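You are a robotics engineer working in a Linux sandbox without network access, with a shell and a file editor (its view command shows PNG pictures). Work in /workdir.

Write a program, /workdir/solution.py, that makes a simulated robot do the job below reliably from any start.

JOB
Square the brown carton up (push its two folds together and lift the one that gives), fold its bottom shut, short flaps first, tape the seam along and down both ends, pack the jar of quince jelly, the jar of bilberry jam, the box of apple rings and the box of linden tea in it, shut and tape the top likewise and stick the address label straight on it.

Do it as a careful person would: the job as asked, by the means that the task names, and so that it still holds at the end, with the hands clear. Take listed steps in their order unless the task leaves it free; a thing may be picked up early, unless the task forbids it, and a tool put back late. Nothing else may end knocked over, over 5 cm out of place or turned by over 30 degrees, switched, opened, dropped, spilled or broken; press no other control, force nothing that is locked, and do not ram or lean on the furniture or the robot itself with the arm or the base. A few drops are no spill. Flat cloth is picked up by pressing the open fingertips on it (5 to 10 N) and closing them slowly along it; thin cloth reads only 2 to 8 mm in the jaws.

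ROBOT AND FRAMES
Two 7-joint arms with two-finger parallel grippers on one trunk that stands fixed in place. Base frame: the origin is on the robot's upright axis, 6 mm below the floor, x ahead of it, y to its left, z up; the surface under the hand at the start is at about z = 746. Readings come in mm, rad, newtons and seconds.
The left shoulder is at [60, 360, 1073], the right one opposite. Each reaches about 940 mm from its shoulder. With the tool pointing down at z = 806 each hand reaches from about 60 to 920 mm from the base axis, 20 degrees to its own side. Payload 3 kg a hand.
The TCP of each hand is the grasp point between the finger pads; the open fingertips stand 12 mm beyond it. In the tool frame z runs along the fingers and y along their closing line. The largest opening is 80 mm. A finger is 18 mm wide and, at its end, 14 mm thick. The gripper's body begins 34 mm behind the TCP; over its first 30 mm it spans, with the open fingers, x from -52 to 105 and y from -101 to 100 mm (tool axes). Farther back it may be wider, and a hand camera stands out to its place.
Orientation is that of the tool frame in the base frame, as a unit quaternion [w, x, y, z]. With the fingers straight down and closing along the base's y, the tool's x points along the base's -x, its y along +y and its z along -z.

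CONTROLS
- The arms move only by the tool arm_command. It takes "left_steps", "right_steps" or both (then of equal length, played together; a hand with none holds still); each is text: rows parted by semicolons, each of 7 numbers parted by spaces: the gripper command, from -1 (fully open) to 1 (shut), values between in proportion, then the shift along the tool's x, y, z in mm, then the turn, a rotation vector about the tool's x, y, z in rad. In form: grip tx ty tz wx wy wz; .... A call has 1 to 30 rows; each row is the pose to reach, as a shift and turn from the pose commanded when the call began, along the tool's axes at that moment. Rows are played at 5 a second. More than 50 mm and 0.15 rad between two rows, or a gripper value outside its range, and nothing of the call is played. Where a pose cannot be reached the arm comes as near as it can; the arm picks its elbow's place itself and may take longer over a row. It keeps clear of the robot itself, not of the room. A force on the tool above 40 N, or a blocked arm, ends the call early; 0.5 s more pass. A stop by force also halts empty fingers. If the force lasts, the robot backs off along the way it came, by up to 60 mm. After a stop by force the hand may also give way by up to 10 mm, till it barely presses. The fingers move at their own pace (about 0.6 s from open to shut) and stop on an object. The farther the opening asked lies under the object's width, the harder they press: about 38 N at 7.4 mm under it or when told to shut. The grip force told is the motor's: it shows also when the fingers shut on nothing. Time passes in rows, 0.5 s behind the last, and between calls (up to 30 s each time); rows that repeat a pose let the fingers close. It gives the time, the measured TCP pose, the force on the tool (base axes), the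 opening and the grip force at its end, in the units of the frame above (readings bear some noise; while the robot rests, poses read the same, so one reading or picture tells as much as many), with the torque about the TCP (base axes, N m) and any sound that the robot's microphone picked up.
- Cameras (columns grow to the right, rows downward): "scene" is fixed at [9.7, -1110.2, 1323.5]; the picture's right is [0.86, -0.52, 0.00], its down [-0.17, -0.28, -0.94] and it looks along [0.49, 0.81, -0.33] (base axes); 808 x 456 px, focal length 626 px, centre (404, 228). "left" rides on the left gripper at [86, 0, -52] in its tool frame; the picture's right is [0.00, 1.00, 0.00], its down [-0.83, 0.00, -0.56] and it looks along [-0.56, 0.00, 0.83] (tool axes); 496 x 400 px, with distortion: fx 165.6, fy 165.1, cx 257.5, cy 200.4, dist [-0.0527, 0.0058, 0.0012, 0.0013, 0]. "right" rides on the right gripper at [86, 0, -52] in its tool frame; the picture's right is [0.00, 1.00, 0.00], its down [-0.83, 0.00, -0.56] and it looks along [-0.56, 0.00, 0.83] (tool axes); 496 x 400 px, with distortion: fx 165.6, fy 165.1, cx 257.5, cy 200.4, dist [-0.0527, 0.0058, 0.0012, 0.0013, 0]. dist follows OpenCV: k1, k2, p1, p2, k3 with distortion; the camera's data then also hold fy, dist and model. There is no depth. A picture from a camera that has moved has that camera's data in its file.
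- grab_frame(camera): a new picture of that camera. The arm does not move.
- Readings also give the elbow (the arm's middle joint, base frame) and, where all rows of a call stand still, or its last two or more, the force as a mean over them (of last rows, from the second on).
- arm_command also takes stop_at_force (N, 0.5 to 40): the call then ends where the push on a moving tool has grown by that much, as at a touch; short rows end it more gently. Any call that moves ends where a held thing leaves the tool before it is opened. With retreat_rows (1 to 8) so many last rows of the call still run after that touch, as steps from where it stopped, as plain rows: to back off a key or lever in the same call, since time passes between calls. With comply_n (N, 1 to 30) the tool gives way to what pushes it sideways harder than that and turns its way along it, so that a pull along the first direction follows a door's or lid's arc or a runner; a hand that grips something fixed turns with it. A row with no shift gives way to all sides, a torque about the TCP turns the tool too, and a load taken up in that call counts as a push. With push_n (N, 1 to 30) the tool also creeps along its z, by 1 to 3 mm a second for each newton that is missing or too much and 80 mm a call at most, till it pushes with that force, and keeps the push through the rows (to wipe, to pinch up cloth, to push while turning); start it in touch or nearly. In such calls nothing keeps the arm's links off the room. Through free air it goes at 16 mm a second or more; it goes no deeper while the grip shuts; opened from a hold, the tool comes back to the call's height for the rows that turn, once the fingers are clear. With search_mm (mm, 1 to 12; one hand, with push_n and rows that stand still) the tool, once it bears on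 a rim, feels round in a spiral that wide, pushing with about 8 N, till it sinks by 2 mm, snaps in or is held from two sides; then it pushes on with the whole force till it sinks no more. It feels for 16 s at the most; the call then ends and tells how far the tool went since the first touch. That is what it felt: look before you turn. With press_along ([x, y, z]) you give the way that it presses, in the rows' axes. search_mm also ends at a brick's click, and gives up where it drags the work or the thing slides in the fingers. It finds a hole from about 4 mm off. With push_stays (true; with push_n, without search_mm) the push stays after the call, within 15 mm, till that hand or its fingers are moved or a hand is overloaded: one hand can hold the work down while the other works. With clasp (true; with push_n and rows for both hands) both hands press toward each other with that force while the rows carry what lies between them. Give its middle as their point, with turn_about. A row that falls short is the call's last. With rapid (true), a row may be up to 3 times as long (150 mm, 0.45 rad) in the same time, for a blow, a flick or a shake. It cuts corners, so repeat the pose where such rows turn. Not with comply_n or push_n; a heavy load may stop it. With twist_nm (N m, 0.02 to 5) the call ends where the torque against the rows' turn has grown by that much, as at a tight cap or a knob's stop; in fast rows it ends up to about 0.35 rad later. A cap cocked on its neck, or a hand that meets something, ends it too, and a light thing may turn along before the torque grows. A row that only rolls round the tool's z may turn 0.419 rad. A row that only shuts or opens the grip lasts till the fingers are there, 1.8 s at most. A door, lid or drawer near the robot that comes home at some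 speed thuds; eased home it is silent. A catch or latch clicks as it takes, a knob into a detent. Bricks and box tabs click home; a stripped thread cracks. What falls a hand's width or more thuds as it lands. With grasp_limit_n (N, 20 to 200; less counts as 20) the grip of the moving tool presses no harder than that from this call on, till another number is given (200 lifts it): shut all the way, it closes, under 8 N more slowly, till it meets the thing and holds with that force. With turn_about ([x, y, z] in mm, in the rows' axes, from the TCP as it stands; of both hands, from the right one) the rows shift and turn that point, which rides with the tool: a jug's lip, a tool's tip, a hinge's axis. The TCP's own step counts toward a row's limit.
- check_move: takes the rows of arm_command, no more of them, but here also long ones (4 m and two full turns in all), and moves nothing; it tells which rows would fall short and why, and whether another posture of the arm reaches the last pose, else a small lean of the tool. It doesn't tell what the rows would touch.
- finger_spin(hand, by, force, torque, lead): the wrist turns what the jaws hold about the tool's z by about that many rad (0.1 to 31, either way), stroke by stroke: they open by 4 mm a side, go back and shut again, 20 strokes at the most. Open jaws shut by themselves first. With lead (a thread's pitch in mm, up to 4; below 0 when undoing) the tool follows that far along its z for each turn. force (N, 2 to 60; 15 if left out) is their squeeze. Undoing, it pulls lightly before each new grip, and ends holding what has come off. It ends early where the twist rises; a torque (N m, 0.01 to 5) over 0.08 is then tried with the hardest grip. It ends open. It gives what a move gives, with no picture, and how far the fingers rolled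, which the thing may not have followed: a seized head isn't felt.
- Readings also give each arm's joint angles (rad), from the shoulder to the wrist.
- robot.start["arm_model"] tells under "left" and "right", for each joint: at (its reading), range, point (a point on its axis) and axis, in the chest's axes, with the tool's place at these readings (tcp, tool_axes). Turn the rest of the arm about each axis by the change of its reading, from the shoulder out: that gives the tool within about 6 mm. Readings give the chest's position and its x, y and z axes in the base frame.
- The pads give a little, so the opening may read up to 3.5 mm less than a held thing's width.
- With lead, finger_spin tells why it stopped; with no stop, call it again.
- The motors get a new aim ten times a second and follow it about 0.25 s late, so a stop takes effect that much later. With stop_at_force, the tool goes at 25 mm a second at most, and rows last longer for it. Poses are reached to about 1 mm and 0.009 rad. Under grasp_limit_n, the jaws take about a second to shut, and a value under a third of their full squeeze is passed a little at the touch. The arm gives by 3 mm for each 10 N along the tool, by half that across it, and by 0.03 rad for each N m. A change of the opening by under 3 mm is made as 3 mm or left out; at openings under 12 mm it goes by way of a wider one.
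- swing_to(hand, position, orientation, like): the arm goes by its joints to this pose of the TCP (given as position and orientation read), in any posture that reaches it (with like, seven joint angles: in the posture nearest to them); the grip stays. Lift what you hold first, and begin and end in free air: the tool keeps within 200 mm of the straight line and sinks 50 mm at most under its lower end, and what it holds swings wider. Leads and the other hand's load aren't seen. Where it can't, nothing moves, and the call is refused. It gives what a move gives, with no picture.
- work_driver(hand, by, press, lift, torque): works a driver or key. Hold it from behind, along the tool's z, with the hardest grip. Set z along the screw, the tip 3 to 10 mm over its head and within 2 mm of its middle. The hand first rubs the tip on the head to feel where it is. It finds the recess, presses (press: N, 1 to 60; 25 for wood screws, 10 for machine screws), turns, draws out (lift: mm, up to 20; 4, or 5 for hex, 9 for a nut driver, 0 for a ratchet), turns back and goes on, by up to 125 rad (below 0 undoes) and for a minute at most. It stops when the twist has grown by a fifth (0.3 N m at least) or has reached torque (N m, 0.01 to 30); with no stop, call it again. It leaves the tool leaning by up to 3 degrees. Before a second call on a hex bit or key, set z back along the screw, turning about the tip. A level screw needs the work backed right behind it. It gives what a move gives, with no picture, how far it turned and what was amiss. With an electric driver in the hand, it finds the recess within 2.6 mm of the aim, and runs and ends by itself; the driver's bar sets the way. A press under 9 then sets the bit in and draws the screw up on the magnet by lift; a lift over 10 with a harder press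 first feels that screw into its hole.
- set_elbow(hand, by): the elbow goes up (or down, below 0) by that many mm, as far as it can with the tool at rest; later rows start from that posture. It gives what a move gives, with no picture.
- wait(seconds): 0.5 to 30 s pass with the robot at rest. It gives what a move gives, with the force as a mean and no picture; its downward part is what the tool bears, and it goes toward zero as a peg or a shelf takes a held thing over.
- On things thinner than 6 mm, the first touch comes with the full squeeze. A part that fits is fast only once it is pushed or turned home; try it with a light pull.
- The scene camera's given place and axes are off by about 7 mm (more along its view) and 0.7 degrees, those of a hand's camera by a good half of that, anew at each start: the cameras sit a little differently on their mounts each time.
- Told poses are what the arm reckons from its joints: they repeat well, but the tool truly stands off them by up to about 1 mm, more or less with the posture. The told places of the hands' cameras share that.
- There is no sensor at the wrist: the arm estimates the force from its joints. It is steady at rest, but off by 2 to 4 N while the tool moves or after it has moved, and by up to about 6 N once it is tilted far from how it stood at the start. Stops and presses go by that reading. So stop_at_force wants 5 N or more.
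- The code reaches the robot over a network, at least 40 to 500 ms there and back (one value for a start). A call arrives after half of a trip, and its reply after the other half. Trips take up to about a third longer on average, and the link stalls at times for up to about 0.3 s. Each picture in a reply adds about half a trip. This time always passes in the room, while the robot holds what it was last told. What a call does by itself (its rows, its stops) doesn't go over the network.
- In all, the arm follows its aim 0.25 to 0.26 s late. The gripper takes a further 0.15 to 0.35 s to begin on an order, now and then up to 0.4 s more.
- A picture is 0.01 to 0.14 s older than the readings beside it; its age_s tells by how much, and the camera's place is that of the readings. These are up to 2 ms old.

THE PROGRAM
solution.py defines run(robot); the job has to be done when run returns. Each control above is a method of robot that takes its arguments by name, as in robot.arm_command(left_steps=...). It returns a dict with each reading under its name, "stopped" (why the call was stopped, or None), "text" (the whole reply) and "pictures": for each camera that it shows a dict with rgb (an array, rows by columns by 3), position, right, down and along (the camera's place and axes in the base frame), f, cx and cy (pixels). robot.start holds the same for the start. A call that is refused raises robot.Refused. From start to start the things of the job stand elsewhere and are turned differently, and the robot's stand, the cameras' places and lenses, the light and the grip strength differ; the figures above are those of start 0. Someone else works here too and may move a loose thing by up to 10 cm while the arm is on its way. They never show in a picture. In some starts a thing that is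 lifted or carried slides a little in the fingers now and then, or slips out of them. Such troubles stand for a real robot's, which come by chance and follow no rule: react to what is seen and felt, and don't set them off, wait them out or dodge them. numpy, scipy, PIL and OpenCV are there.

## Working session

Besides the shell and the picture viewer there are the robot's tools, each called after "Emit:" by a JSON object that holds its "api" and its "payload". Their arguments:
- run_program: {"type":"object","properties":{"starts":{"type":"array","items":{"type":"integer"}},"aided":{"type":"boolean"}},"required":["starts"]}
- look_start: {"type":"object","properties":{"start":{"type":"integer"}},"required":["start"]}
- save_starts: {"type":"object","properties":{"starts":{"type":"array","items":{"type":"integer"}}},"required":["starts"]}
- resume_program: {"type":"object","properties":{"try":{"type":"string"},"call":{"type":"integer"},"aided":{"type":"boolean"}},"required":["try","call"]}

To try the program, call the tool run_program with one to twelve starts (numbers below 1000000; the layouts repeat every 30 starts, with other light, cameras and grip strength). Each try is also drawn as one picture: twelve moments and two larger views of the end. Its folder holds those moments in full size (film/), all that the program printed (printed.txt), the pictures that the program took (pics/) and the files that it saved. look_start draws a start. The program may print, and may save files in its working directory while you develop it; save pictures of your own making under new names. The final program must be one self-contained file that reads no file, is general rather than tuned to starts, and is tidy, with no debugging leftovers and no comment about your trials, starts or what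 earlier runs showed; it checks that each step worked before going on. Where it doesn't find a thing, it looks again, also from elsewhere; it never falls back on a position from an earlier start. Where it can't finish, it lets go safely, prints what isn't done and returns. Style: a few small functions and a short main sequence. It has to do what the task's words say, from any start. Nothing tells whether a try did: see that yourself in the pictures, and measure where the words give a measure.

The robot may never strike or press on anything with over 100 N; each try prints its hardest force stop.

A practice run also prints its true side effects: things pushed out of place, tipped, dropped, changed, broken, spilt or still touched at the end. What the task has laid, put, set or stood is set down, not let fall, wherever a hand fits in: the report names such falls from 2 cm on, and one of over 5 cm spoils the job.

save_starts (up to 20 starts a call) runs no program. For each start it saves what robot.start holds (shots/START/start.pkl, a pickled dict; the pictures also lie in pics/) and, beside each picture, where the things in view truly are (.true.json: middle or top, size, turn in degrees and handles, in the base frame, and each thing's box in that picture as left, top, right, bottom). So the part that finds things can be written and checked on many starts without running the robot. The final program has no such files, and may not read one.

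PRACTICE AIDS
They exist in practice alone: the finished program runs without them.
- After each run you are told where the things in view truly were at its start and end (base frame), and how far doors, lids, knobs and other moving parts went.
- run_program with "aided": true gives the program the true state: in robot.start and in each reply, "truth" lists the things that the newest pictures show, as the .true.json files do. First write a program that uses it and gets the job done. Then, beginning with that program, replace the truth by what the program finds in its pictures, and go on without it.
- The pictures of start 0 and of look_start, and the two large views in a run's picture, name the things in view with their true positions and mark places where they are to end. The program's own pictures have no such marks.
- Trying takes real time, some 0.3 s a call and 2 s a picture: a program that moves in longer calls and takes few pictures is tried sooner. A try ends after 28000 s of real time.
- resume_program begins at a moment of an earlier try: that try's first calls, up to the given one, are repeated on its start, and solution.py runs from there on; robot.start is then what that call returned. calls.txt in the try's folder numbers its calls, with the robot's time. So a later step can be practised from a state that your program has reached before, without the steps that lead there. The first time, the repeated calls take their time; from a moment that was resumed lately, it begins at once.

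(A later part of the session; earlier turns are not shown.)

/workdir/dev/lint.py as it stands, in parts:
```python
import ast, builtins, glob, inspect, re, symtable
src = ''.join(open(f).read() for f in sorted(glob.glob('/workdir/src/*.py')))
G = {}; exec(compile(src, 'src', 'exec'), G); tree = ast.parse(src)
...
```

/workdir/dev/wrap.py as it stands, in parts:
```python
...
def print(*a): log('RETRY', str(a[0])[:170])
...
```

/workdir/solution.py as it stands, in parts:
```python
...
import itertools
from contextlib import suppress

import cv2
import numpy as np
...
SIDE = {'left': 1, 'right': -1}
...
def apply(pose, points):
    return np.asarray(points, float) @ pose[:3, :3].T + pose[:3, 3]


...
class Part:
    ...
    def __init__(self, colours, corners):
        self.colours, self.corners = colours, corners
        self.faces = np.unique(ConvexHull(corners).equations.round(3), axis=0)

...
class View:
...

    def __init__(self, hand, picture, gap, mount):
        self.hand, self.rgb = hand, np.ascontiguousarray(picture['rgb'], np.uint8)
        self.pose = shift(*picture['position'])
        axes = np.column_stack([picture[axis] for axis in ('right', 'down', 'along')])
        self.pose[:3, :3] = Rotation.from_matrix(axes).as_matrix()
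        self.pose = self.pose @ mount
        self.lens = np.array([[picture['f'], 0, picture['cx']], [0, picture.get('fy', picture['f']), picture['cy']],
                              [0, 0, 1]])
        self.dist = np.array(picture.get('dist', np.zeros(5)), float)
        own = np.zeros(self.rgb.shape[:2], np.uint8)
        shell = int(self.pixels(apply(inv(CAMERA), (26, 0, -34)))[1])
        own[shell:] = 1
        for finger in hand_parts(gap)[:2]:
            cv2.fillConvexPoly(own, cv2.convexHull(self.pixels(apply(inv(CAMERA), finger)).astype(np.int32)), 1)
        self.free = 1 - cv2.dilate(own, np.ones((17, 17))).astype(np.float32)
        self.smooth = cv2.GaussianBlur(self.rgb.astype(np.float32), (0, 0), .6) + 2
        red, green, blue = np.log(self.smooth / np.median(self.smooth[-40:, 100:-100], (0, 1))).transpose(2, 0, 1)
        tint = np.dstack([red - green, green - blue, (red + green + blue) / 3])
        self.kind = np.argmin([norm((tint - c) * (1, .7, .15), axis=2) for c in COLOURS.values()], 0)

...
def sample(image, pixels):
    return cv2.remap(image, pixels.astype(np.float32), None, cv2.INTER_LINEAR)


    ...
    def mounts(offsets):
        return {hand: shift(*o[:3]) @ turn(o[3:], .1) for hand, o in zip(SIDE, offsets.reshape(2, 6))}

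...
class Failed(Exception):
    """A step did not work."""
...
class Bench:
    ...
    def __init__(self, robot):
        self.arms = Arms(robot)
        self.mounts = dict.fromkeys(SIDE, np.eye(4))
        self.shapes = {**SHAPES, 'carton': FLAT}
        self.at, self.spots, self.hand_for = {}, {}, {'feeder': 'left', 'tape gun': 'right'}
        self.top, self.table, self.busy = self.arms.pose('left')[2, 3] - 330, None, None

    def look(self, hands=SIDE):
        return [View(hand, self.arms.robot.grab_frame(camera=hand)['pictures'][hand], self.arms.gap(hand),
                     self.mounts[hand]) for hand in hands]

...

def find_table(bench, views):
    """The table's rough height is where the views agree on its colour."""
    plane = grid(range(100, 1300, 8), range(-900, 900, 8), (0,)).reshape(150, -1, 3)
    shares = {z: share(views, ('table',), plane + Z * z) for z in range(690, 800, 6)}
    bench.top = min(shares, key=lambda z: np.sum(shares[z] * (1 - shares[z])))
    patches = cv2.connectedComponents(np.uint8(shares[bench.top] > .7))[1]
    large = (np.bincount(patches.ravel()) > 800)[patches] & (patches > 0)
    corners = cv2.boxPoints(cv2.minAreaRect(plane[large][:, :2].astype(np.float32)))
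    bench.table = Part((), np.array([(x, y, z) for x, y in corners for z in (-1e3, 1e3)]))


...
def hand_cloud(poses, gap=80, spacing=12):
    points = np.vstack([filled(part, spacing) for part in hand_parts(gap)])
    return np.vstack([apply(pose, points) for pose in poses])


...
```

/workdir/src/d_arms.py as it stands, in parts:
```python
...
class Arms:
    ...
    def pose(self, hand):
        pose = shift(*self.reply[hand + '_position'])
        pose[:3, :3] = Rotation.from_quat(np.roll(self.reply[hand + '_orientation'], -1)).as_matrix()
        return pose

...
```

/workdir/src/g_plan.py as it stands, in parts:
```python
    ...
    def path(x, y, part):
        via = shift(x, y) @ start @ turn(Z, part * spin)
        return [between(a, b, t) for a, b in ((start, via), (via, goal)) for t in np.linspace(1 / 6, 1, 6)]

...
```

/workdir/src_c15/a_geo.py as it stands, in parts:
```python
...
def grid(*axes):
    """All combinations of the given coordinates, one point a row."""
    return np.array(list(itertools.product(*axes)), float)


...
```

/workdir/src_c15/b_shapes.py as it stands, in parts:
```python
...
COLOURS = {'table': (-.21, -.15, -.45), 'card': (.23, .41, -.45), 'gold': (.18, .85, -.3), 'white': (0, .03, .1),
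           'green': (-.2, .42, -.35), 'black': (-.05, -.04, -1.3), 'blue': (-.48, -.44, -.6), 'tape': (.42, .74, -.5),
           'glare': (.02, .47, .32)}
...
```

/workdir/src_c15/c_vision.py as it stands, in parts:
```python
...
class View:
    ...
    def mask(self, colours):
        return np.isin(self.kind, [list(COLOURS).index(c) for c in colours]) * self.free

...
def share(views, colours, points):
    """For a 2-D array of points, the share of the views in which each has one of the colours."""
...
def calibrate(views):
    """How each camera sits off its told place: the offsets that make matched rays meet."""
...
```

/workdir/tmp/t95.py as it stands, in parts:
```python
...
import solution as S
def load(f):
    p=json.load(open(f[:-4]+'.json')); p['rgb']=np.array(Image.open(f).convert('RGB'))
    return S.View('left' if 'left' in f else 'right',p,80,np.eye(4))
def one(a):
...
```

```bash
cd /workdir && cat > tmp/t98.py <<'E'
import sys; sys.path.insert(0,'tmp')
from t95 import *
from numpy.linalg import norm
def rekind(v,white):
    r,g,b=np.log(v.smooth/white).transpose(2,0,1)
    tint=np.dstack([r-g,g-b,(r+g+b)/3])
    v.kind=np.argmin([norm((tint-c)*(1,.7,.15),axis=2) for c in S.COLOURS.values()],0)
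def go(a):
    d,sl=a
    fs=[f for f in sorted(glob.glob(d+'/pics/*.png')) if '/000_' not in f][sl]
    vs=[load(f) for f in fs]; m=S.calibrate(vs)
    for v in vs: v.pose=v.pose@m[v.hand]; v.w=np.median(v.smooth[-40:,100:-100],(0,1))
    plane=S.grid(range(100,1300,8),range(-900,900,8),(0,)).reshape(150,-1,3)
    def h(vs):
        c={z:np.sum((s:=S.share(vs,('table',),plane+S.Z*z))*(1-s)) for z in range(690,800,6)}
        z=min(c,key=c.get); return z,int(c[z])
    big=lambda:[v for v in vs if v.mask(('table',)).mean()>.05]
    out=[h(vs),h(big())]
    for mode in ('clip','all'):
        for v in vs:
            t=np.median([u.w/u.w.mean() for u in vs if u.hand==v.hand and u.w.max()<250],0)
            if mode=='all' or v.w.max()>=250: rekind(v,t*(v.w/t).max())
        out+=[mode,h(vs),h(big())]
    return d[5:],out
with Pool(6) as p:
    for r in p.imap(go,[(d,slice(0,14)) for d in sorted(glob.glob('runs/11[067]_*'))]+[('runs/117_start622831',slice(14,28))]): print(r[0],*r[1])
E
timeout 560 python3 tmp/t98.py
```

```text
110_start143 (768, 684) (768, 684) clip (768, 684) (768, 684) all (768, 569) (768, 569)
110_start145 (762, 517) (762, 517) clip (762, 517) (762, 517) all (762, 510) (762, 510)
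110_start146 (744, 454) (744, 454) clip (744, 454) (744, 454) all (738, 437) (738, 437)
110_start147 (750, 550) (750, 550) clip (750, 550) (750, 550) all (750, 484) (750, 484)
110_start149 (762, 521) (762, 521) clip (762, 521) (762, 521) all (762, 504) (762, 504)
110_start150 (744, 419) (744, 419) clip (744, 419) (744, 419) all (744, 418) (744, 418)
110_start151 (750, 603) (750, 603) clip (750, 603) (750, 603) all (750, 584) (750, 584)
110_start152 (756, 405) (756, 405) clip (756, 405) (756, 405) all (756, 402) (756, 402)
110_start153 (750, 468) (750, 468) clip (750, 468) (750, 468) all (750, 463) (750, 463)
110_start154 (750, 574) (750, 574) clip (750, 574) (750, 574) all (750, 569) (750, 569)
110_start155 (744, 469) (744, 469) clip (744, 469) (744, 469) all (744, 461) (744, 461)
110_start166 (750, 549) (750, 549) clip (750, 549) (750, 549) all (750, 546) (750, 546)
116_start200018 (750, 478) (750, 478) clip (750, 478) (750, 478) all (750, 470) (750, 470)
116_start211126 (756, 599) (756, 599) clip (756, 599) (756, 599) all (756, 592) (756, 592)
116_start222234 (744, 438) (744, 438) clip (744, 438) (744, 438) all (744, 435) (744, 435)
116_start233342 (744, 507) (744, 507) clip (744, 507) (744, 507) all (744, 475) (744, 475)
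116_start244450 (744, 590) (744, 590) clip (744, 590) (744, 590) all (744, 585) (744, 585)
116_start255558 (738, 460) (738, 460) clip (738, 460) (738, 460) all (738, 450) (738, 450)
116_start266667 (750, 451) (750, 451) clip (750, 451) (750, 451) all (750, 448) (750, 448)
116_start277789 (744, 450) (744, 450) clip (744, 450) (744, 450) all (744, 447) (744, 447)
116_start288890 (750, 914) (744, 660) clip (744, 595) (744, 595) all (744, 601) (744, 601)
116_start300021 (750, 437) (750, 437) clip (750, 437) (750, 437) all (750, 431) (750, 431)
116_start311122 (756, 568) (756, 568) clip (756, 568) (756, 568) all (756, 561) (756, 561)
116_start322228 (756, 522) (756, 522) clip (756, 522) (756, 522) all (756, 521) (756, 521)
117_start409538 (756, 482) (756, 482) clip (756, 482) (756, 482) all (756, 457) (756, 457)
117_start459082 (756, 562) (756, 562) clip (756, 562) (756, 562) all (756, 557) (756, 557)
117_start542214 (750, 442) (750, 442) clip (750, 442) (750, 442) all (750, 441) (750, 441)
117_start557431 (756, 597) (756, 597) clip (756, 597) (756, 597) all (750, 569) (750, 569)
117_start622831 (798, 1354) (744, 717) clip (750, 1087) (744, 958) all (744, 974) (744, 974)
117_start642373 (750, 634) (750, 634) clip (750, 634) (750, 634) all (750, 626) (750, 626)
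117_start800085 (744, 486) (744, 486) clip (744, 486) (744, 486) all (744, 476) (744, 476)
117_start815628 (744, 425) (744, 425) clip (744, 425) (744, 425) all (744, 419) (744, 419)
117_start836583 (750, 510) (750, 510) clip (750, 510) (750, 510) all (750, 505) (750, 505)
117_start955866 (750, 593) (750, 593) clip (750, 593) (750, 593) all (750, 571) (750, 571)
117_start993476 (744, 480) (744, 480) clip (744, 480) (744, 480) all (744, 466) (744, 466)
117_start995139 (756, 535) (756, 535) clip (756, 535) (756, 535) all (756, 529) (756, 529)
117_start622831 (756, 1078) (744, 904) clip (744, 889) (744, 744) all (744, 786) (744, 786)
```

```bash
cd /workdir && rm -rf src_c16 && cp -r src src_c16 && grep -n "\.kind\|\.rgb\|\.smooth" solution.py && sed -n 1,22p solution.py && python3 - <<'E'
import glob
def sub(old,new):
    n=0
    for f in sorted(glob.glob('src/*.py')):
        s=open(f).read()
        if old in s:
            n+=s.count(old); open(f,'w').write(s.replace(old,new))
    assert n==1,(n,old)
sub("from contextlib import suppress\n","from contextlib import suppress\nfrom functools import cached_property\n")
sub("def __init__(self, hand, picture, gap, mount):","def __init__(self, hand, picture, gap, mount, casts):")
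sub("""        red, green, blue = np.log(self.smooth / np.median(self.smooth[-40:, 100:-100], (0, 1))).transpose(2, 0, 1)
        tint = np.dstack([red - green, green - blue, (red + green + blue) / 3])
        self.kind = np.argmin(""","""        self.white, self.casts = np.median(self.smooth[-40:, 100:-100], (0, 1)), casts
        if self.white.max() < 250:
            casts.append(self.white / self.white.mean())

    @cached_property
    def kind(self):
        \"\"\"Each pixel's colour. The camera's cast is that of the hand's white shell, where it is not overexposed.\"\"\"
        cast = np.median(self.casts or [self.white], 0)
        red, green, blue = np.log(self.smooth / cast / np.max(self.white / cast)).transpose(2, 0, 1)
        tint = np.dstack([red - green, green - blue, (red + green + blue) / 3])
        return np.argmin(""")
sub("        self.mounts = dict.fromkeys(SIDE, np.eye(4))\n","        self.mounts, self.casts = dict.fromkeys(SIDE, np.eye(4)), {hand: [] for hand in SIDE}\n")
sub("self.mounts[hand]) for hand in hands]","self.mounts[hand], self.casts[hand]) for hand in hands]")
sub("    find_table(bench, views)\n    for name","    find_table(bench, [view for view in views if view.mask(('table',)).mean() > .05])\n    for name")
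E
cat src/*.py > solution.py; diff solution.py tmp/solution_117.py; awk 'length>120' solution.py
sed -i 's/^def load(f):/CASTS={}\ndef load(f):/; s/p,80,np.eye(4))/p,80,np.eye(4),CASTS.setdefault((os.path.dirname(f),"left" in f),[]))/' tmp/t95.py; timeout 540 python3 tmp/t95.py
```

```text
193:        self.hand, self.rgb = hand, np.ascontiguousarray(picture['rgb'], np.uint8)
201:        own = np.zeros(self.rgb.shape[:2], np.uint8)
207:        self.smooth = cv2.GaussianBlur(self.rgb.astype(np.float32), (0, 0), .6) + 2
208:        red, green, blue = np.log(self.smooth / np.median(self.smooth[-40:, 100:-100], (0, 1))).transpose(2, 0, 1)
210:        self.kind = np.argmin([norm((tint - c) * (1, .7, .15), axis=2) for c in COLOURS.values()], 0)
213:        return np.isin(self.kind, [list(COLOURS).index(c) for c in colours]) * self.free
230:        grey = cv2.resize(cv2.cvtColor(self.rgb, cv2.COLOR_RGB2GRAY), None, fx=2, fy=2, interpolation=cv2.INTER_CUBIC)
348:    rgb, within, free = (sample(image, line) for image in (view.smooth, view.mask(part.colours), view.free))
726:        across = sum(sample(view.smooth[..., 0], spots).mean(0) for view, spots in zip(views, pixels)
1415:        red, green, _ = np.log(sample(view.smooth, view.project(apply(top, [strip, strip * (5, 1, 1)]))) + 1).T
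"""Erect a flat carton, tape its bottom, pack it, tape its top and label it.

Lengths are in mm, angles in degrees, and poses are 4 x 4 matrices in the base frame.
"""
import itertools
from contextlib import suppress

import cv2
import numpy as np
from numpy.linalg import inv, norm
from scipy.optimize import least_squares
from scipy.spatial import ConvexHull, KDTree
from scipy.spatial.transform import Rotation

# ------------------------------------------------------------------ geometry

X, Y, Z = np.eye(3)
SIDE = {'left': 1, 'right': -1}


def sin(deg):
    return np.sin(np.radians(deg))
7d6
< from functools import cached_property
193c192
<     def __init__(self, hand, picture, gap, mount, casts):
---
>     def __init__(self, hand, picture, gap, mount):
209,217c208
<         self.white, self.casts = np.median(self.smooth[-40:, 100:-100], (0, 1)), casts
<         if self.white.max() < 250:
<             casts.append(self.white / self.white.mean())
< 
<     @cached_property
<     def kind(self):
<         """Each pixel's colour. The camera's cast is that of the hand's white shell, where it is not overexposed."""
<         cast = np.median(self.casts or [self.white], 0)
<         red, green, blue = np.log(self.smooth / cast / np.max(self.white / cast)).transpose(2, 0, 1)
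---
>         red, green, blue = np.log(self.smooth / np.median(self.smooth[-40:, 100:-100], (0, 1))).transpose(2, 0, 1)
219c210
<         return np.argmin([norm((tint - c) * (1, .7, .15), axis=2) for c in COLOURS.values()], 0)
---
>         self.kind = np.argmin([norm((tint - c) * (1, .7, .15), axis=2) for c in COLOURS.values()], 0)
587c578
<         self.mounts, self.casts = dict.fromkeys(SIDE, np.eye(4)), {hand: [] for hand in SIDE}
---
>         self.mounts = dict.fromkeys(SIDE, np.eye(4))
594c585
<                      self.mounts[hand], self.casts[hand]) for hand in hands]
---
>                      self.mounts[hand]) for hand in hands]
748c739
<     find_table(bench, [view for view in views if view.mask(('table',)).mean() > .05])
---
>     find_table(bench, views)
            'taping': thinned(filled(TOP_UP[0].corners, 30), *(apply(pose, gun) for pose in taping), hand_cloud(taping))}
    arms.lead('left', *(rim @ tips(point, aim('left', pitch=22), -9) for point in ((12, 0, 30), (20, 0, 120))), speed=80)
['feeder', 'tape gun', 'leaflet', 'apple rings', 'linden tea', 'quince jelly', 'bilberry jam']
runs/110_start143 14 749.1 [0.75, 0.55, 0.44, 0.82, 0.79, 0.74, 0.91, 0.82] [518. 383. 749.] -15 
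runs/110_start145 14 747.8 [0.78, 0.68, 0.44, 0.82, 0.83, 0.68, 0.87, 0.65] [687. 307. 748.] -27 
runs/110_start146 14 730.1 [0.77, 0.52, 0.43, 0.83, 0.77, 0.76, 0.83, 0.79] [562. 246. 730.] 2 
runs/110_start147 14 737.9 [0.78, 0.63, 0.45, 0.92, 0.68, 0.62, 0.79, 0.86] [673. 326. 738.] -43 
runs/110_start149 14 749.3 [0.78, 0.75, 0.43, 0.88, 0.83, 0.7, 0.78, 0.69] [807. 325. 749.] -22 
runs/110_start150 14 733.6 [0.79, 0.77, 0.45, 0.92, 0.66, 0.67, 0.95, 0.81] [700. 223. 734.] 1 
runs/110_start151 14 737.7 [0.77, 0.5, 0.47, 0.73, 0.8, 0.74, 0.8, 0.87] [606. 296. 738.] 5 
runs/110_start152 14 748.7 [0.78, 0.68, 0.44, 0.79, 0.84, 0.87, 0.83, 0.75] [674. 151. 749.] 24 
runs/110_start153 14 740.2 [0.78, 0.44, 0.46, 0.84, 0.8, 0.64, 0.84, 0.73] [651. 348. 740.] 9 
runs/110_start154 14 731.4 [0.74, 0.58, 0.42, 0.84, 0.8, 0.71, 0.87, 0.71] [674. 249. 731.] 31 
runs/110_start155 14 732.5 [0.78, 0.75, 0.43, 0.85, 0.82, 0.63, 0.95, 0.82] [752. 376. 733.] 31 
runs/110_start166 14 732.7 [0.78, 0.63, 0.42, 0.9, 0.74, 0.71, 0.88, 0.73] [565. 377. 733.] -17 
runs/116_start200018 14 742.6 [0.79, 0.61, 0.43, 0.71, 0.82, 0.8, 0.91, 0.77] [704. 247. 743.] -25 
runs/116_start211126 14 740.9 [0.74, 0.65, 0.42, 0.89, 0.8, 0.81, 0.67, 0.73] [788. 202. 741.] -17 
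runs/116_start222234 14 735.8 [0.79, 0.52, 0.43, 0.85, 0.72, 0.73, 0.93, 0.63] [500. 383. 736.] -29 
runs/116_start233342 14 735.0 [0.78, 0.66, 0.45, 0.75, 0.87, 0.77, 0.88, 0.74] [674. 151. 735.] 24 
runs/116_start244450 14 734.8 [0.79, 0.68, 0.46, 0.8, 0.83, 0.71, 0.88, 0.78] [739. 176. 735.] -27 
runs/116_start255558 14 730.5 [0.75, 0.63, 0.42, 0.81, 0.79, 0.67, 0.89, 0.85] [592. 270. 731.] 5 
runs/116_start266667 14 741.8 [0.78, 0.75, 0.46, 0.91, 0.64, 0.68, 0.77, 0.85] [769. 269. 742.] -43 
runs/116_start277789 14 733.5 [0.78, 0.63, 0.44, 0.88, 0.76, 0.69, 0.9, 0.82] [612. 294. 733.] 2 
runs/116_start288890 14 732.2 [0.77, 0.61, 0.43, 0.82, 0.82, 0.66, 0.93, 0.87] [624. 317. 732.] 8 
runs/116_start300021 14 741.9 [0.79, 0.65, 0.44, 0.86, 0.76, 0.8, 0.85, 0.85] [671. 272. 742.] -5 
runs/116_start311122 14 747.4 [0.79, 0.74, 0.46, 0.87, 0.74, 0.71, 0.88, 0.84] [705. 191. 747.] 26 
runs/116_start322228 14 745.7 [0.79, 0.58, 0.44, 0.88, 0.66, 0.8, 0.84, 0.8] [580. 324. 746.] -11 
runs/117_start409538 14 746.6 [0.79, 0.66, 0.45, 0.7, 0.85, 0.76, 0.87, 0.78] [704. 247. 747.] -25 
runs/117_start459082 14 744.9 [0.79, 0.74, 0.47, 0.89, 0.77, 0.8, 0.89, 0.83] [706. 192. 745.] 26 
runs/117_start542214 14 737.5 [0.79, 0.62, 0.44, 0.87, 0.73, 0.71, 0.93, 0.62] [498. 382. 737.] -29 
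runs/117_start557431 14 741.4 [0.77, 0.6, 0.49, 0.76, 0.82, 0.69, 0.82, 0.83] [606. 296. 741.] 5 
runs/117_start622831 14 732.0 [0.76, 0.51, 0.45, 0.75, 0.83, 0.66, 0.77, 0.87] [606. 296. 732.] 5 
runs/117_start642373 14 741.4 [0.82, 0.69, 0.49, 0.86, 0.79, 0.84, 0.73, 0.86] [744. 167. 741.] 18 
runs/117_start800085 14 733.4 [0.78, 0.76, 0.45, 0.88, 0.78, 0.73, 0.91, 0.79] [747. 316. 733.] -14 
runs/117_start815628 14 732.8 [0.78, 0.63, 0.43, 0.86, 0.82, 0.71, 0.9, 0.84] [592. 269. 733.] 5 
runs/117_start836583 14 738.6 [0.8, 0.53, 0.44, 0.88, 0.76, 0.6, 0.93, 0.74] [650. 348. 739.] 9 
runs/117_start955866 14 742.0 [0.79, 0.64, 0.45, 0.79, 0.8, 0.73, 0.85, 0.78] [731. 309. 742.] 5 
runs/117_start993476 14 735.5 [0.79, 0.57, 0.43, 0.79, 0.81, 0.73, 0.84, 0.83] [561. 247. 736.] 2 
runs/117_start995139 14 742.9 [0.8, 0.61, 0.47, 0.91, 0.66, 0.67, 0.93, 0.83] [713. 178. 743.] -2 
runs/117_start622831 14 732.3 [0.78, 0.55, 0.45, 0.78, 0.82, 0.76, 0.78, 0.86] [606. 296. 732.] 5 
```

```bash
cd /workdir && python3 - <<'E'
import glob
def sub(old,new):
    n=0
    for f in sorted(glob.glob('src/*.py')):
        s=open(f).read()
        if old in s:
            n+=s.count(old); open(f,'w').write(s.replace(old,new))
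    assert n==1,(n,old)
sub("    find_table(bench, [view for view in views if view.mask(('table',)).mean() > .05])\n","    find_table(bench, views)\n")
sub("""where the views agree on its colour.\"\"\"
""","""where the views agree on its colour.\"\"\"
    views = [view for view in views if view.mask(('table',)).mean() > .05]
    if len(views) < 2:
        raise Failed('the table is not to be seen')
""")
sub("*(apply(pose, gun) for pose in taping), hand_cloud(taping))}","*(apply(pose, gun) for pose in taping),\n                              hand_cloud(taping))}")
sub("for point in ((12, 0, 30), (20, 0, 120))), speed=80)","for point in ((12, 0, 30), (20, 0, 120))),\n              speed=80)")
E
cat src/*.py > solution.py; python3 -m py_compile solution.py; awk 'length>120' solution.py; cp solution.py tmp/solution_118.py; python3 -c "
import random
s=random.sample(range(400000,999999),12); print(s,[x%30 for x in s])"
```

```text
[725445, 913687, 899463, 448547, 637183, 759369, 689424, 718383, 403549, 639322, 803077, 865428] [15, 7, 3, 17, 13, 9, 24, 3, 19, 22, 7, 18]
```

Emit:
{"api": "run_program", "payload": {"starts": [622831,288890]}}

```text
start 622831: the program ran to its end; ended at 1567 s after 617 calls; force stops 0; side effects: none; picture: runs/118_start622831/film.png
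truly, at the start (base frame, mm): brown carton middle [519.0, -6.0, 734.0], turned -94.0 degrees; jar of quince jelly middle [420.0, 257.0, 764.0], turned 8.0 degrees; brown carton inside top [475.0, -2.0, 821.0], turned -94.0 degrees; jar of bilberry jam middle [479.0, -364.0, 764.0], turned -35.0 degrees; box of apple rings middle [337.0, -310.0, 753.0], turned -105.0 degrees; box of linden tea middle [548.0, 176.0, 751.0], turned -24.0 degrees; address label middle [606.0, 296.0, 808.0], turned -85.0 degrees; label feeder middle [632.0, 298.0, 770.0], turned -85.0 degrees; leaflet middle [794.0, -281.0, 865.0], turned -99.0 degrees; brown carton back top flap middle [600.0, -182.0, 744.0], turned to 0.0 degrees (shut 90.0, open 0.0); brown carton right top flap middle [594.0, -217.0, 737.0], turned to -0.0 degrees (shut 90.0, open 0.0); brown carton left wall middle [522.0, 29.0, 741.0], turned to 2.0 degrees (shut 90.0, open 0.0); brown carton left top flap middle [611.0, 23.0, 741.0], turned to 0.0 degrees (shut 90.0, open 0.0); brown carton back wall middle [507.0, -175.0, 744.0], turned to 178.0 degrees (shut 90.0, open 0.0); brown carton left bottom flap middle [432.0, 36.0, 741.0], turned to 0.0 degrees (shut 90.0, open 0.0); brown carton front top flap middle [613.0, -13.0, 734.0], turned to 0.0 degrees (shut 90.0, open 0.0)
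truly, at the end (base frame, mm): brown carton middle [469.0, 38.0, 785.0], turned 0.0 degrees; address label middle [473.0, -7.0, 838.0], turned -90.0 degrees; brown carton back top flap middle [476.0, -92.0, 836.0], turned to 89.9 degrees (shut 90.0, open 0.0); brown carton back wall middle [476.0, -136.0, 785.0], turned to 92.3 degrees (shut 90.0, open 0.0); label feeder middle [632.0, 298.0, 770.0], turned -85.0 degrees; brown carton right top flap middle [551.0, -50.0, 832.0], turned to 89.7 degrees (shut 90.0, open 0.0); brown carton left top flap middle [394.0, -48.0, 832.0], turned to 89.7 degrees (shut 90.0, open 0.0); brown carton front top flap middle [469.0, -5.0, 836.0], turned to 90.0 degrees (shut 90.0, open 0.0); brown carton left wall middle [351.0, -50.0, 785.0], turned to 87.7 degrees (shut 90.0, open 0.0); brown carton right wall middle [595.0, -48.0, 785.0], turned to 87.7 degrees (shut 90.0, open 0.0); blue tape gun middle [498.0, -542.0, 762.0], turned -4.0 degrees; leaflet middle [794.0, -281.0, 865.0], turned -99.0 degrees; brown carton front bottom flap middle [469.0, -5.0, 734.0], turned to 90.0 degrees (shut 90.0, open 0.0)
truly, parts that move: brown carton back top flap turns from 90 (shut) to 0 (open) degrees: 0 at the start, -1.6 to 90.3 on the way, 89.9 at the end; brown carton right top flap turns from 90 (shut) to 0 (open) degrees: -0 at the start, -0 to 93.8 on the way, 89.7 at the end; brown carton left wall turns from 90 (shut) to 0 (open) degrees: 2 at the start, 2 to 94.7 on the way, 87.7 at the end; brown carton left top flap turns from 90 (shut) to 0 (open) degrees: 0 at the start, 0 to 92.5 on the way, 89.7 at the end; brown carton back wall turns from 90 (shut) to 0 (open) degrees: 178 at the start, 85.3 to 178 on the way,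 92.3 at the end; brown carton left bottom flap turns from 90 (shut) to 0 (open) degrees: 0 at the start, 0 to 90 on the way, 89.7 at the end; brown carton front top flap turns from 90 (shut) to 0 (open) degrees: 0 at the start, -0.2 to 90.3 on the way, 90 at the end; brown carton back bottom flap turns from 90 (shut) to 0 (open) degrees: 0 at the start, -1.5 to 90.3 on the way, 90 at the end
The carton is packed, taped and labelled.

start 288890: the program ran to its end; ended at 1263 s after 616 calls; force stops 0; side effects: none; picture: runs/118_start288890/film.png
truly, at the start (base frame, mm): jar of quince jelly middle [476.0, 442.0, 764.0], turned -51.0 degrees; brown carton inside top [441.0, 89.0, 821.0], turned -89.0 degrees; jar of bilberry jam middle [548.0, -239.0, 764.0], turned 100.0 degrees; box of apple rings middle [337.0, -258.0, 753.0], turned 111.0 degrees; box of linden tea middle [480.0, 304.0, 751.0], turned 47.0 degrees; address label middle [623.0, 317.0, 808.0], turned -82.0 degrees; brown carton back top flap middle [582.0, -79.0, 744.0], turned to 0.0 degrees (shut 90.0, open 0.0); leaflet middle [771.0, 18.0, 866.0], turned -97.0 degrees; brown carton right wall middle [488.0, -116.0, 738.0], turned to 2.0 degrees (shut 90.0, open 0.0); brown carton back wall middle [488.0, -80.0, 744.0], turned to 178.0 degrees (shut 90.0, open 0.0); blue tape gun middle [574.0, -406.0, 762.0], turned 19.0 degrees; brown carton right bottom flap middle [399.0, -117.0, 738.0], turned to -0.0 degrees (shut 90.0, open 0.0); brown carton back bottom flap middle [394.0, -82.0, 744.0], turned to 0.0 degrees (shut 90.0, open 0.0); brown carton front top flap middle [579.0, 91.0, 735.0], turned to 0.0 degrees (shut 90.0, open 0.0); label feeder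 middle [649.0, 321.0, 770.0], turned -82.0 degrees; brown carton left top flap middle [575.0, 126.0, 742.0], turned to 0.0 degrees (shut 90.0, open 0.0)
truly, at the end (base frame, mm): brown carton middle [470.0, 69.0, 785.0], turned -1.0 degrees; address label middle [473.0, 24.0, 838.0], turned -91.0 degrees; brown carton back top flap middle [473.0, -61.0, 836.0], turned to 90.1 degrees (shut 90.0, open 0.0); brown carton back wall middle [472.0, -105.0, 785.0], turned to 91.6 degrees (shut 90.0, open 0.0); blue tape gun middle [579.0, -406.0, 762.0], turned 19.0 degrees; label feeder middle [649.0, 321.0, 770.0], turned -82.0 degrees; brown carton front top flap middle [469.0, 26.0, 836.0], turned to 90.1 degrees (shut 90.0, open 0.0); brown carton right top flap middle [550.0, -20.0, 832.0], turned to 89.9 degrees (shut 90.0, open 0.0); brown carton left top flap middle [392.0, -16.0, 832.0], turned to 89.9 degrees (shut 90.0, open 0.0); brown carton back bottom flap middle [473.0, -62.0, 735.0], turned to 90.0 degrees (shut 90.0, open 0.0); brown carton right wall middle [593.0, -19.0, 785.0], turned to 88.4 degrees (shut 90.0, open 0.0); brown carton left wall middle [349.0, -17.0, 785.0], turned to 88.4 degrees (shut 90.0, open 0.0); brown carton front bottom flap middle [469.0, 26.0, 735.0], turned to 90.0 degrees (shut 90.0, open 0.0)
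truly, parts that move: brown carton back top flap turns from 90 (shut) to 0 (open) degrees: 0 at the start, -1.6 to 90.3 on the way, 90.1 at the end; brown carton right wall turns from 90 (shut) to 0 (open) degrees: 2 at the start, 2 to 95.1 on the way, 88.4 at the end; brown carton back wall turns from 90 (shut) to 0 (open) degrees: 178 at the start, 84.9 to 178 on the way, 91.6 at the end; brown carton right bottom flap turns from 90 (shut) to 0 (open) degrees: -0 at the start, -0 to 91.3 on the way, 89.7 at the end; brown carton back bottom flap turns from 90 (shut) to 0 (open) degrees: 0 at the start, -1.5 to 90.3 on the way, 90 at the end; brown carton front top flap turns from 90 (shut) to 0 (open) degrees: 0 at the start, -0.2 to 90.3 on the way, 90.1 at the end; brown carton left top flap turns from 90 (shut) to 0 (open) degrees: 0 at the start, 0 to 91.9 on the way, 89.9 at the end; brown carton left wall turns from 90 (shut) to 0 (open) degrees: 2 at the start, 2 to 95.1 on the way, 88.4 at the end
The carton is packed, taped and labelled.
```

Emit:
{"api": "run_program", "payload": {"starts": [725445,913687,899463,448547,637183,759369,689424,718383,403549,639322,803077,865428]}}

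```text
start 725445: the program ran to its end; ended at 1497 s after 636 calls; force stops 0; side effects: none; picture: runs/119_start725445/film.png
truly, at the start (base frame, mm): brown carton middle [612.0, 16.0, 745.0], turned -91.0 degrees; jar of quince jelly middle [807.0, 4.0, 774.0], turned 26.0 degrees; brown carton inside top [567.0, 17.0, 831.0], turned -91.0 degrees; jar of bilberry jam middle [778.0, -317.0, 774.0], turned 4.0 degrees; box of apple rings middle [537.0, -330.0, 763.0], turned 19.0 degrees; box of linden tea middle [574.0, 313.0, 761.0], turned 155.0 degrees; address label middle [746.0, 316.0, 818.0], turned -105.0 degrees; brown carton back bottom flap middle [515.0, -152.0, 754.0], turned to 0.0 degrees (shut 90.0, open 0.0); brown carton right bottom flap middle [518.0, -187.0, 748.0], turned to -0.0 degrees (shut 90.0, open 0.0); brown carton back wall middle [608.0, -154.0, 754.0], turned to 178.0 degrees (shut 90.0, open 0.0); brown carton right wall middle [608.0, -189.0, 748.0], turned to 2.0 degrees (shut 90.0, open 0.0); brown carton back top flap middle [702.0, -156.0, 754.0], turned to 0.0 degrees (shut 90.0, open 0.0); brown carton right top flap middle [698.0, -191.0, 748.0], turned to -0.0 degrees (shut 90.0, open 0.0); brown carton front bottom flap middle [518.0, 18.0, 745.0], turned to 0.0 degrees (shut 90.0, open 0.0); label feeder middle [771.0, 309.0, 780.0], turned -105.0 degrees; brown carton left bottom flap middle [523.0, 53.0, 751.0], turned to 0.0 degrees (shut 90.0, open 0.0)
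truly, at the end (base frame, mm): brown carton middle [570.0, 98.0, 795.0], turned 0.0 degrees; address label middle [567.0, 53.0, 848.0], turned -89.0 degrees; brown carton front top flap middle [570.0, 55.0, 846.0], turned to 89.7 degrees (shut 90.0, open 0.0); brown carton back top flap middle [576.0, -32.0, 846.0], turned to 89.4 degrees (shut 90.0, open 0.0); brown carton left top flap middle [494.0, 14.0, 842.0], turned to 89.7 degrees (shut 90.0, open 0.0); brown carton back wall middle [576.0, -75.0, 795.0], turned to 92.3 degrees (shut 90.0, open 0.0); brown carton left wall middle [451.0, 12.0, 795.0], turned to 87.7 degrees (shut 90.0, open 0.0); brown carton right top flap middle [652.0, 10.0, 842.0], turned to 89.7 degrees (shut 90.0, open 0.0); blue tape gun middle [681.0, -473.0, 772.0], turned 16.0 degrees; label feeder middle [771.0, 309.0, 780.0], turned -105.0 degrees; brown carton back bottom flap middle [576.0, -32.0, 745.0], turned to 90.0 degrees (shut 90.0, open 0.0)
truly, parts that move: brown carton back bottom flap turns from 90 (shut) to 0 (open) degrees: 0 at the start, -1.5 to 90.3 on the way, 90 at the end; brown carton right bottom flap turns from 90 (shut) to 0 (open) degrees: -0 at the start, -0 to 93.3 on the way, 89.7 at the end; brown carton back wall turns from 90 (shut) to 0 (open) degrees: 178 at the start, 85.5 to 178 on the way, 92.3 at the end; brown carton right wall turns from 90 (shut) to 0 (open) degrees: 2 at the start, 2 to 94.5 on the way, 87.7 at the end; brown carton back top flap turns from 90 (shut) to 0 (open) degrees: 0 at the start, 0 to 90.3 on the way, 89.4 at the end; brown carton right top flap turns from 90 (shut) to 0 (open) degrees: -0 at the start, -0 to 93.4 on the way, 89.7 at the end; brown carton front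 bottom flap turns from 90 (shut) to 0 (open) degrees: 0 at the start, -2.1 to 90.3 on the way, 90 at the end; brown carton left bottom flap turns from 90 (shut) to 0 (open) degrees: 0 at the start, 0 to 90 on the way, 89.7 at the end
The carton is packed, taped and labelled.

start 913687: the program ran to its end; ended at 1219 s after 600 calls; force stops 0; side effects: none; picture: runs/119_start913687/film.png
truly, at the start (base frame, mm): jar of quince jelly middle [555.0, 483.0, 776.0], turned -58.0 degrees; brown carton inside top [464.0, 176.0, 833.0], turned -113.0 degrees; jar of bilberry jam middle [623.0, -196.0, 776.0], turned 139.0 degrees; box of apple rings middle [490.0, -212.0, 765.0], turned -133.0 degrees; box of linden tea middle [508.0, 382.0, 763.0], turned -77.0 degrees; address label middle [686.0, 355.0, 820.0], turned -83.0 degrees; brown carton left bottom flap middle [436.0, 226.0, 753.0], turned to 0.0 degrees (shut 90.0, open 0.0); brown carton front bottom flap middle [418.0, 195.0, 746.0], turned to 0.0 degrees (shut 90.0, open 0.0); brown carton back wall middle [438.0, 2.0, 756.0], turned to 178.0 degrees (shut 90.0, open 0.0); brown carton left wall middle [518.0, 190.0, 753.0], turned to 2.0 degrees (shut 90.0, open 0.0); brown carton right wall middle [424.0, -31.0, 749.0], turned to 2.0 degrees (shut 90.0, open 0.0); brown carton back bottom flap middle [351.0, 39.0, 756.0], turned to 0.0 degrees (shut 90.0, open 0.0); brown carton right bottom flap middle [341.0, 5.0, 749.0], turned to -0.0 degrees (shut 90.0, open 0.0); brown carton back top flap middle [524.0, -35.0, 756.0], turned to 0.0 degrees (shut 90.0, open 0.0); brown carton right top flap middle [507.0, -66.0, 749.0], turned to -0.0 degrees (shut 90.0, open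 0.0); label feeder middle [712.0, 359.0, 782.0], turned -83.0 degrees
truly, at the end (base frame, mm): brown carton middle [509.0, 89.0, 797.0], turned 0.0 degrees; address label middle [514.0, 44.0, 850.0], turned -89.0 degrees; brown carton front top flap middle [509.0, 46.0, 848.0], turned to 90.0 degrees (shut 90.0, open 0.0); blue tape gun middle [562.0, -384.0, 774.0], turned -17.0 degrees; brown carton back top flap middle [515.0, -42.0, 848.0], turned to 89.9 degrees (shut 90.0, open 0.0); brown carton back wall middle [515.0, -85.0, 797.0], turned to 92.3 degrees (shut 90.0, open 0.0); brown carton left top flap middle [433.0, 4.0, 844.0], turned to 89.7 degrees (shut 90.0, open 0.0); label feeder middle [712.0, 359.0, 782.0], turned -83.0 degrees; brown carton right top flap middle [591.0, 0.0, 844.0], turned to 89.7 degrees (shut 90.0, open 0.0); brown carton left wall middle [390.0, 2.0, 797.0], turned to 87.7 degrees (shut 90.0, open 0.0); brown carton right wall middle [634.0, 2.0, 797.0], turned to 87.7 degrees (shut 90.0, open 0.0)
truly, parts that move: brown carton left bottom flap turns from 90 (shut) to 0 (open) degrees: 0 at the start, 0 to 90 on the way, 89.7 at the end; brown carton front bottom flap turns from 90 (shut) to 0 (open) degrees: 0 at the start, -1.8 to 90.3 on the way, 90 at the end; brown carton back wall turns from 90 (shut) to 0 (open) degrees: 178 at the start, 85.7 to 178 on the way, 92.3 at the end; brown carton left wall turns from 90 (shut) to 0 (open) degrees: 2 at the start, 2 to 94.3 on the way, 87.7 at the end; brown carton right wall turns from 90 (shut) to 0 (open) degrees: 2 at the start, 2 to 94.3 on the way, 87.7 at the end; brown carton back bottom flap turns from 90 (shut) to 0 (open) degrees: 0 at the start, -1.5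 to 90.3 on the way, 90 at the end; brown carton right bottom flap turns from 90 (shut) to 0 (open) degrees: -0 at the start, -0 to 91.2 on the way, 89.7 at the end; brown carton back top flap turns from 90 (shut) to 0 (open) degrees: 0 at the start, -0.4 to 90.3 on the way, 89.9 at the end
The carton is packed, taped and labelled.

start 899463: the program ran to its end; ended at 1300 s after 593 calls; force stops 0; side effects: none; picture: runs/119_start899463/film.png
truly, at the start (base frame, mm): brown carton middle [459.0, 113.0, 751.0], turned -50.0 degrees; jar of quince jelly middle [467.0, 343.0, 780.0], turned -24.0 degrees; brown carton inside top [424.0, 85.0, 837.0], turned -50.0 degrees; jar of bilberry jam middle [405.0, -140.0, 780.0], turned 23.0 degrees; box of apple rings middle [357.0, -263.0, 769.0], turned -89.0 degrees; box of linden tea middle [497.0, 453.0, 767.0], turned 68.0 degrees; address label middle [650.0, 348.0, 824.0], turned -81.0 degrees; leaflet middle [838.0, -143.0, 881.0], turned -97.0 degrees; brown carton right top flap middle [659.0, 14.0, 754.0], turned to -0.0 degrees (shut 90.0, open 0.0); brown carton back top flap middle [640.0, 43.0, 760.0], turned to 0.0 degrees (shut 90.0, open 0.0); brown carton right wall middle [591.0, -44.0, 754.0], turned to 2.0 degrees (shut 90.0, open 0.0); brown carton back wall middle [568.0, -17.0, 760.0], turned to 178.0 degrees (shut 90.0, open 0.0); brown carton right bottom flap middle [521.0, -102.0, 754.0], turned to -0.0 degrees (shut 90.0, open 0.0); brown carton back bottom flap middle [496.0, -77.0, 760.0], turned to 0.0 degrees (shut 90.0, open 0.0); brown carton front top flap middle [531.0, 174.0, 751.0], turned to 0.0 degrees (shut 90.0, open 0.0); brown carton left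 top flap middle [505.0, 198.0, 757.0], turned to 0.0 degrees (shut 90.0, open 0.0)
truly, at the end (base frame, mm): brown carton middle [507.0, 88.0, 801.0], turned 0.0 degrees; address label middle [511.0, 45.0, 854.0], turned -90.0 degrees; blue tape gun middle [424.0, -412.0, 778.0], turned -9.0 degrees; brown carton front top flap middle [507.0, 45.0, 852.0], turned to 90.0 degrees (shut 90.0, open 0.0); brown carton back top flap middle [514.0, -42.0, 852.0], turned to 89.9 degrees (shut 90.0, open 0.0); brown carton back wall middle [514.0, -86.0, 801.0], turned to 92.3 degrees (shut 90.0, open 0.0); label feeder middle [675.0, 352.0, 786.0], turned -81.0 degrees; brown carton left top flap middle [432.0, 3.0, 848.0], turned to 89.7 degrees (shut 90.0, open 0.0); brown carton right top flap middle [589.0, 0.0, 848.0], turned to 89.7 degrees (shut 90.0, open 0.0); brown carton left wall middle [389.0, 1.0, 801.0], turned to 87.7 degrees (shut 90.0, open 0.0); brown carton back bottom flap middle [514.0, -42.0, 751.0], turned to 90.0 degrees (shut 90.0, open 0.0); brown carton right wall middle [632.0, 2.0, 801.0], turned to 87.7 degrees (shut 90.0, open 0.0)
truly, parts that move: brown carton right top flap turns from 90 (shut) to 0 (open) degrees: -0 at the start, -0 to 93.3 on the way, 89.7 at the end; brown carton back top flap turns from 90 (shut) to 0 (open) degrees: 0 at the start, -0.1 to 90.3 on the way, 89.9 at the end; brown carton right wall turns from 90 (shut) to 0 (open) degrees: 2 at the start, 2 to 94.7 on the way, 87.7 at the end; brown carton back wall turns from 90 (shut) to 0 (open) degrees: 178 at the start, 85.3 to 178 on the way, 92.3 at the end; brown carton right bottom flap turns from 90 (shut) to 0 (open) degrees: -0 at the start, -0.1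 to 93.9 on the way, 89.7 at the end; brown carton back bottom flap turns from 90 (shut) to 0 (open) degrees: 0 at the start, -1.5 to 90.3 on the way, 90 at the end; brown carton front top flap turns from 90 (shut) to 0 (open) degrees: 0 at the start, 0 to 90.3 on the way, 90 at the end; brown carton left top flap turns from 90 (shut) to 0 (open) degrees: 0 at the start, 0 to 92.2 on the way, 89.7 at the end
The carton is packed, taped and labelled.

start 448547: the program ran to its end; ended at 1341 s after 641 calls; force stops 0; side effects: none; picture: runs/119_start448547/film.png
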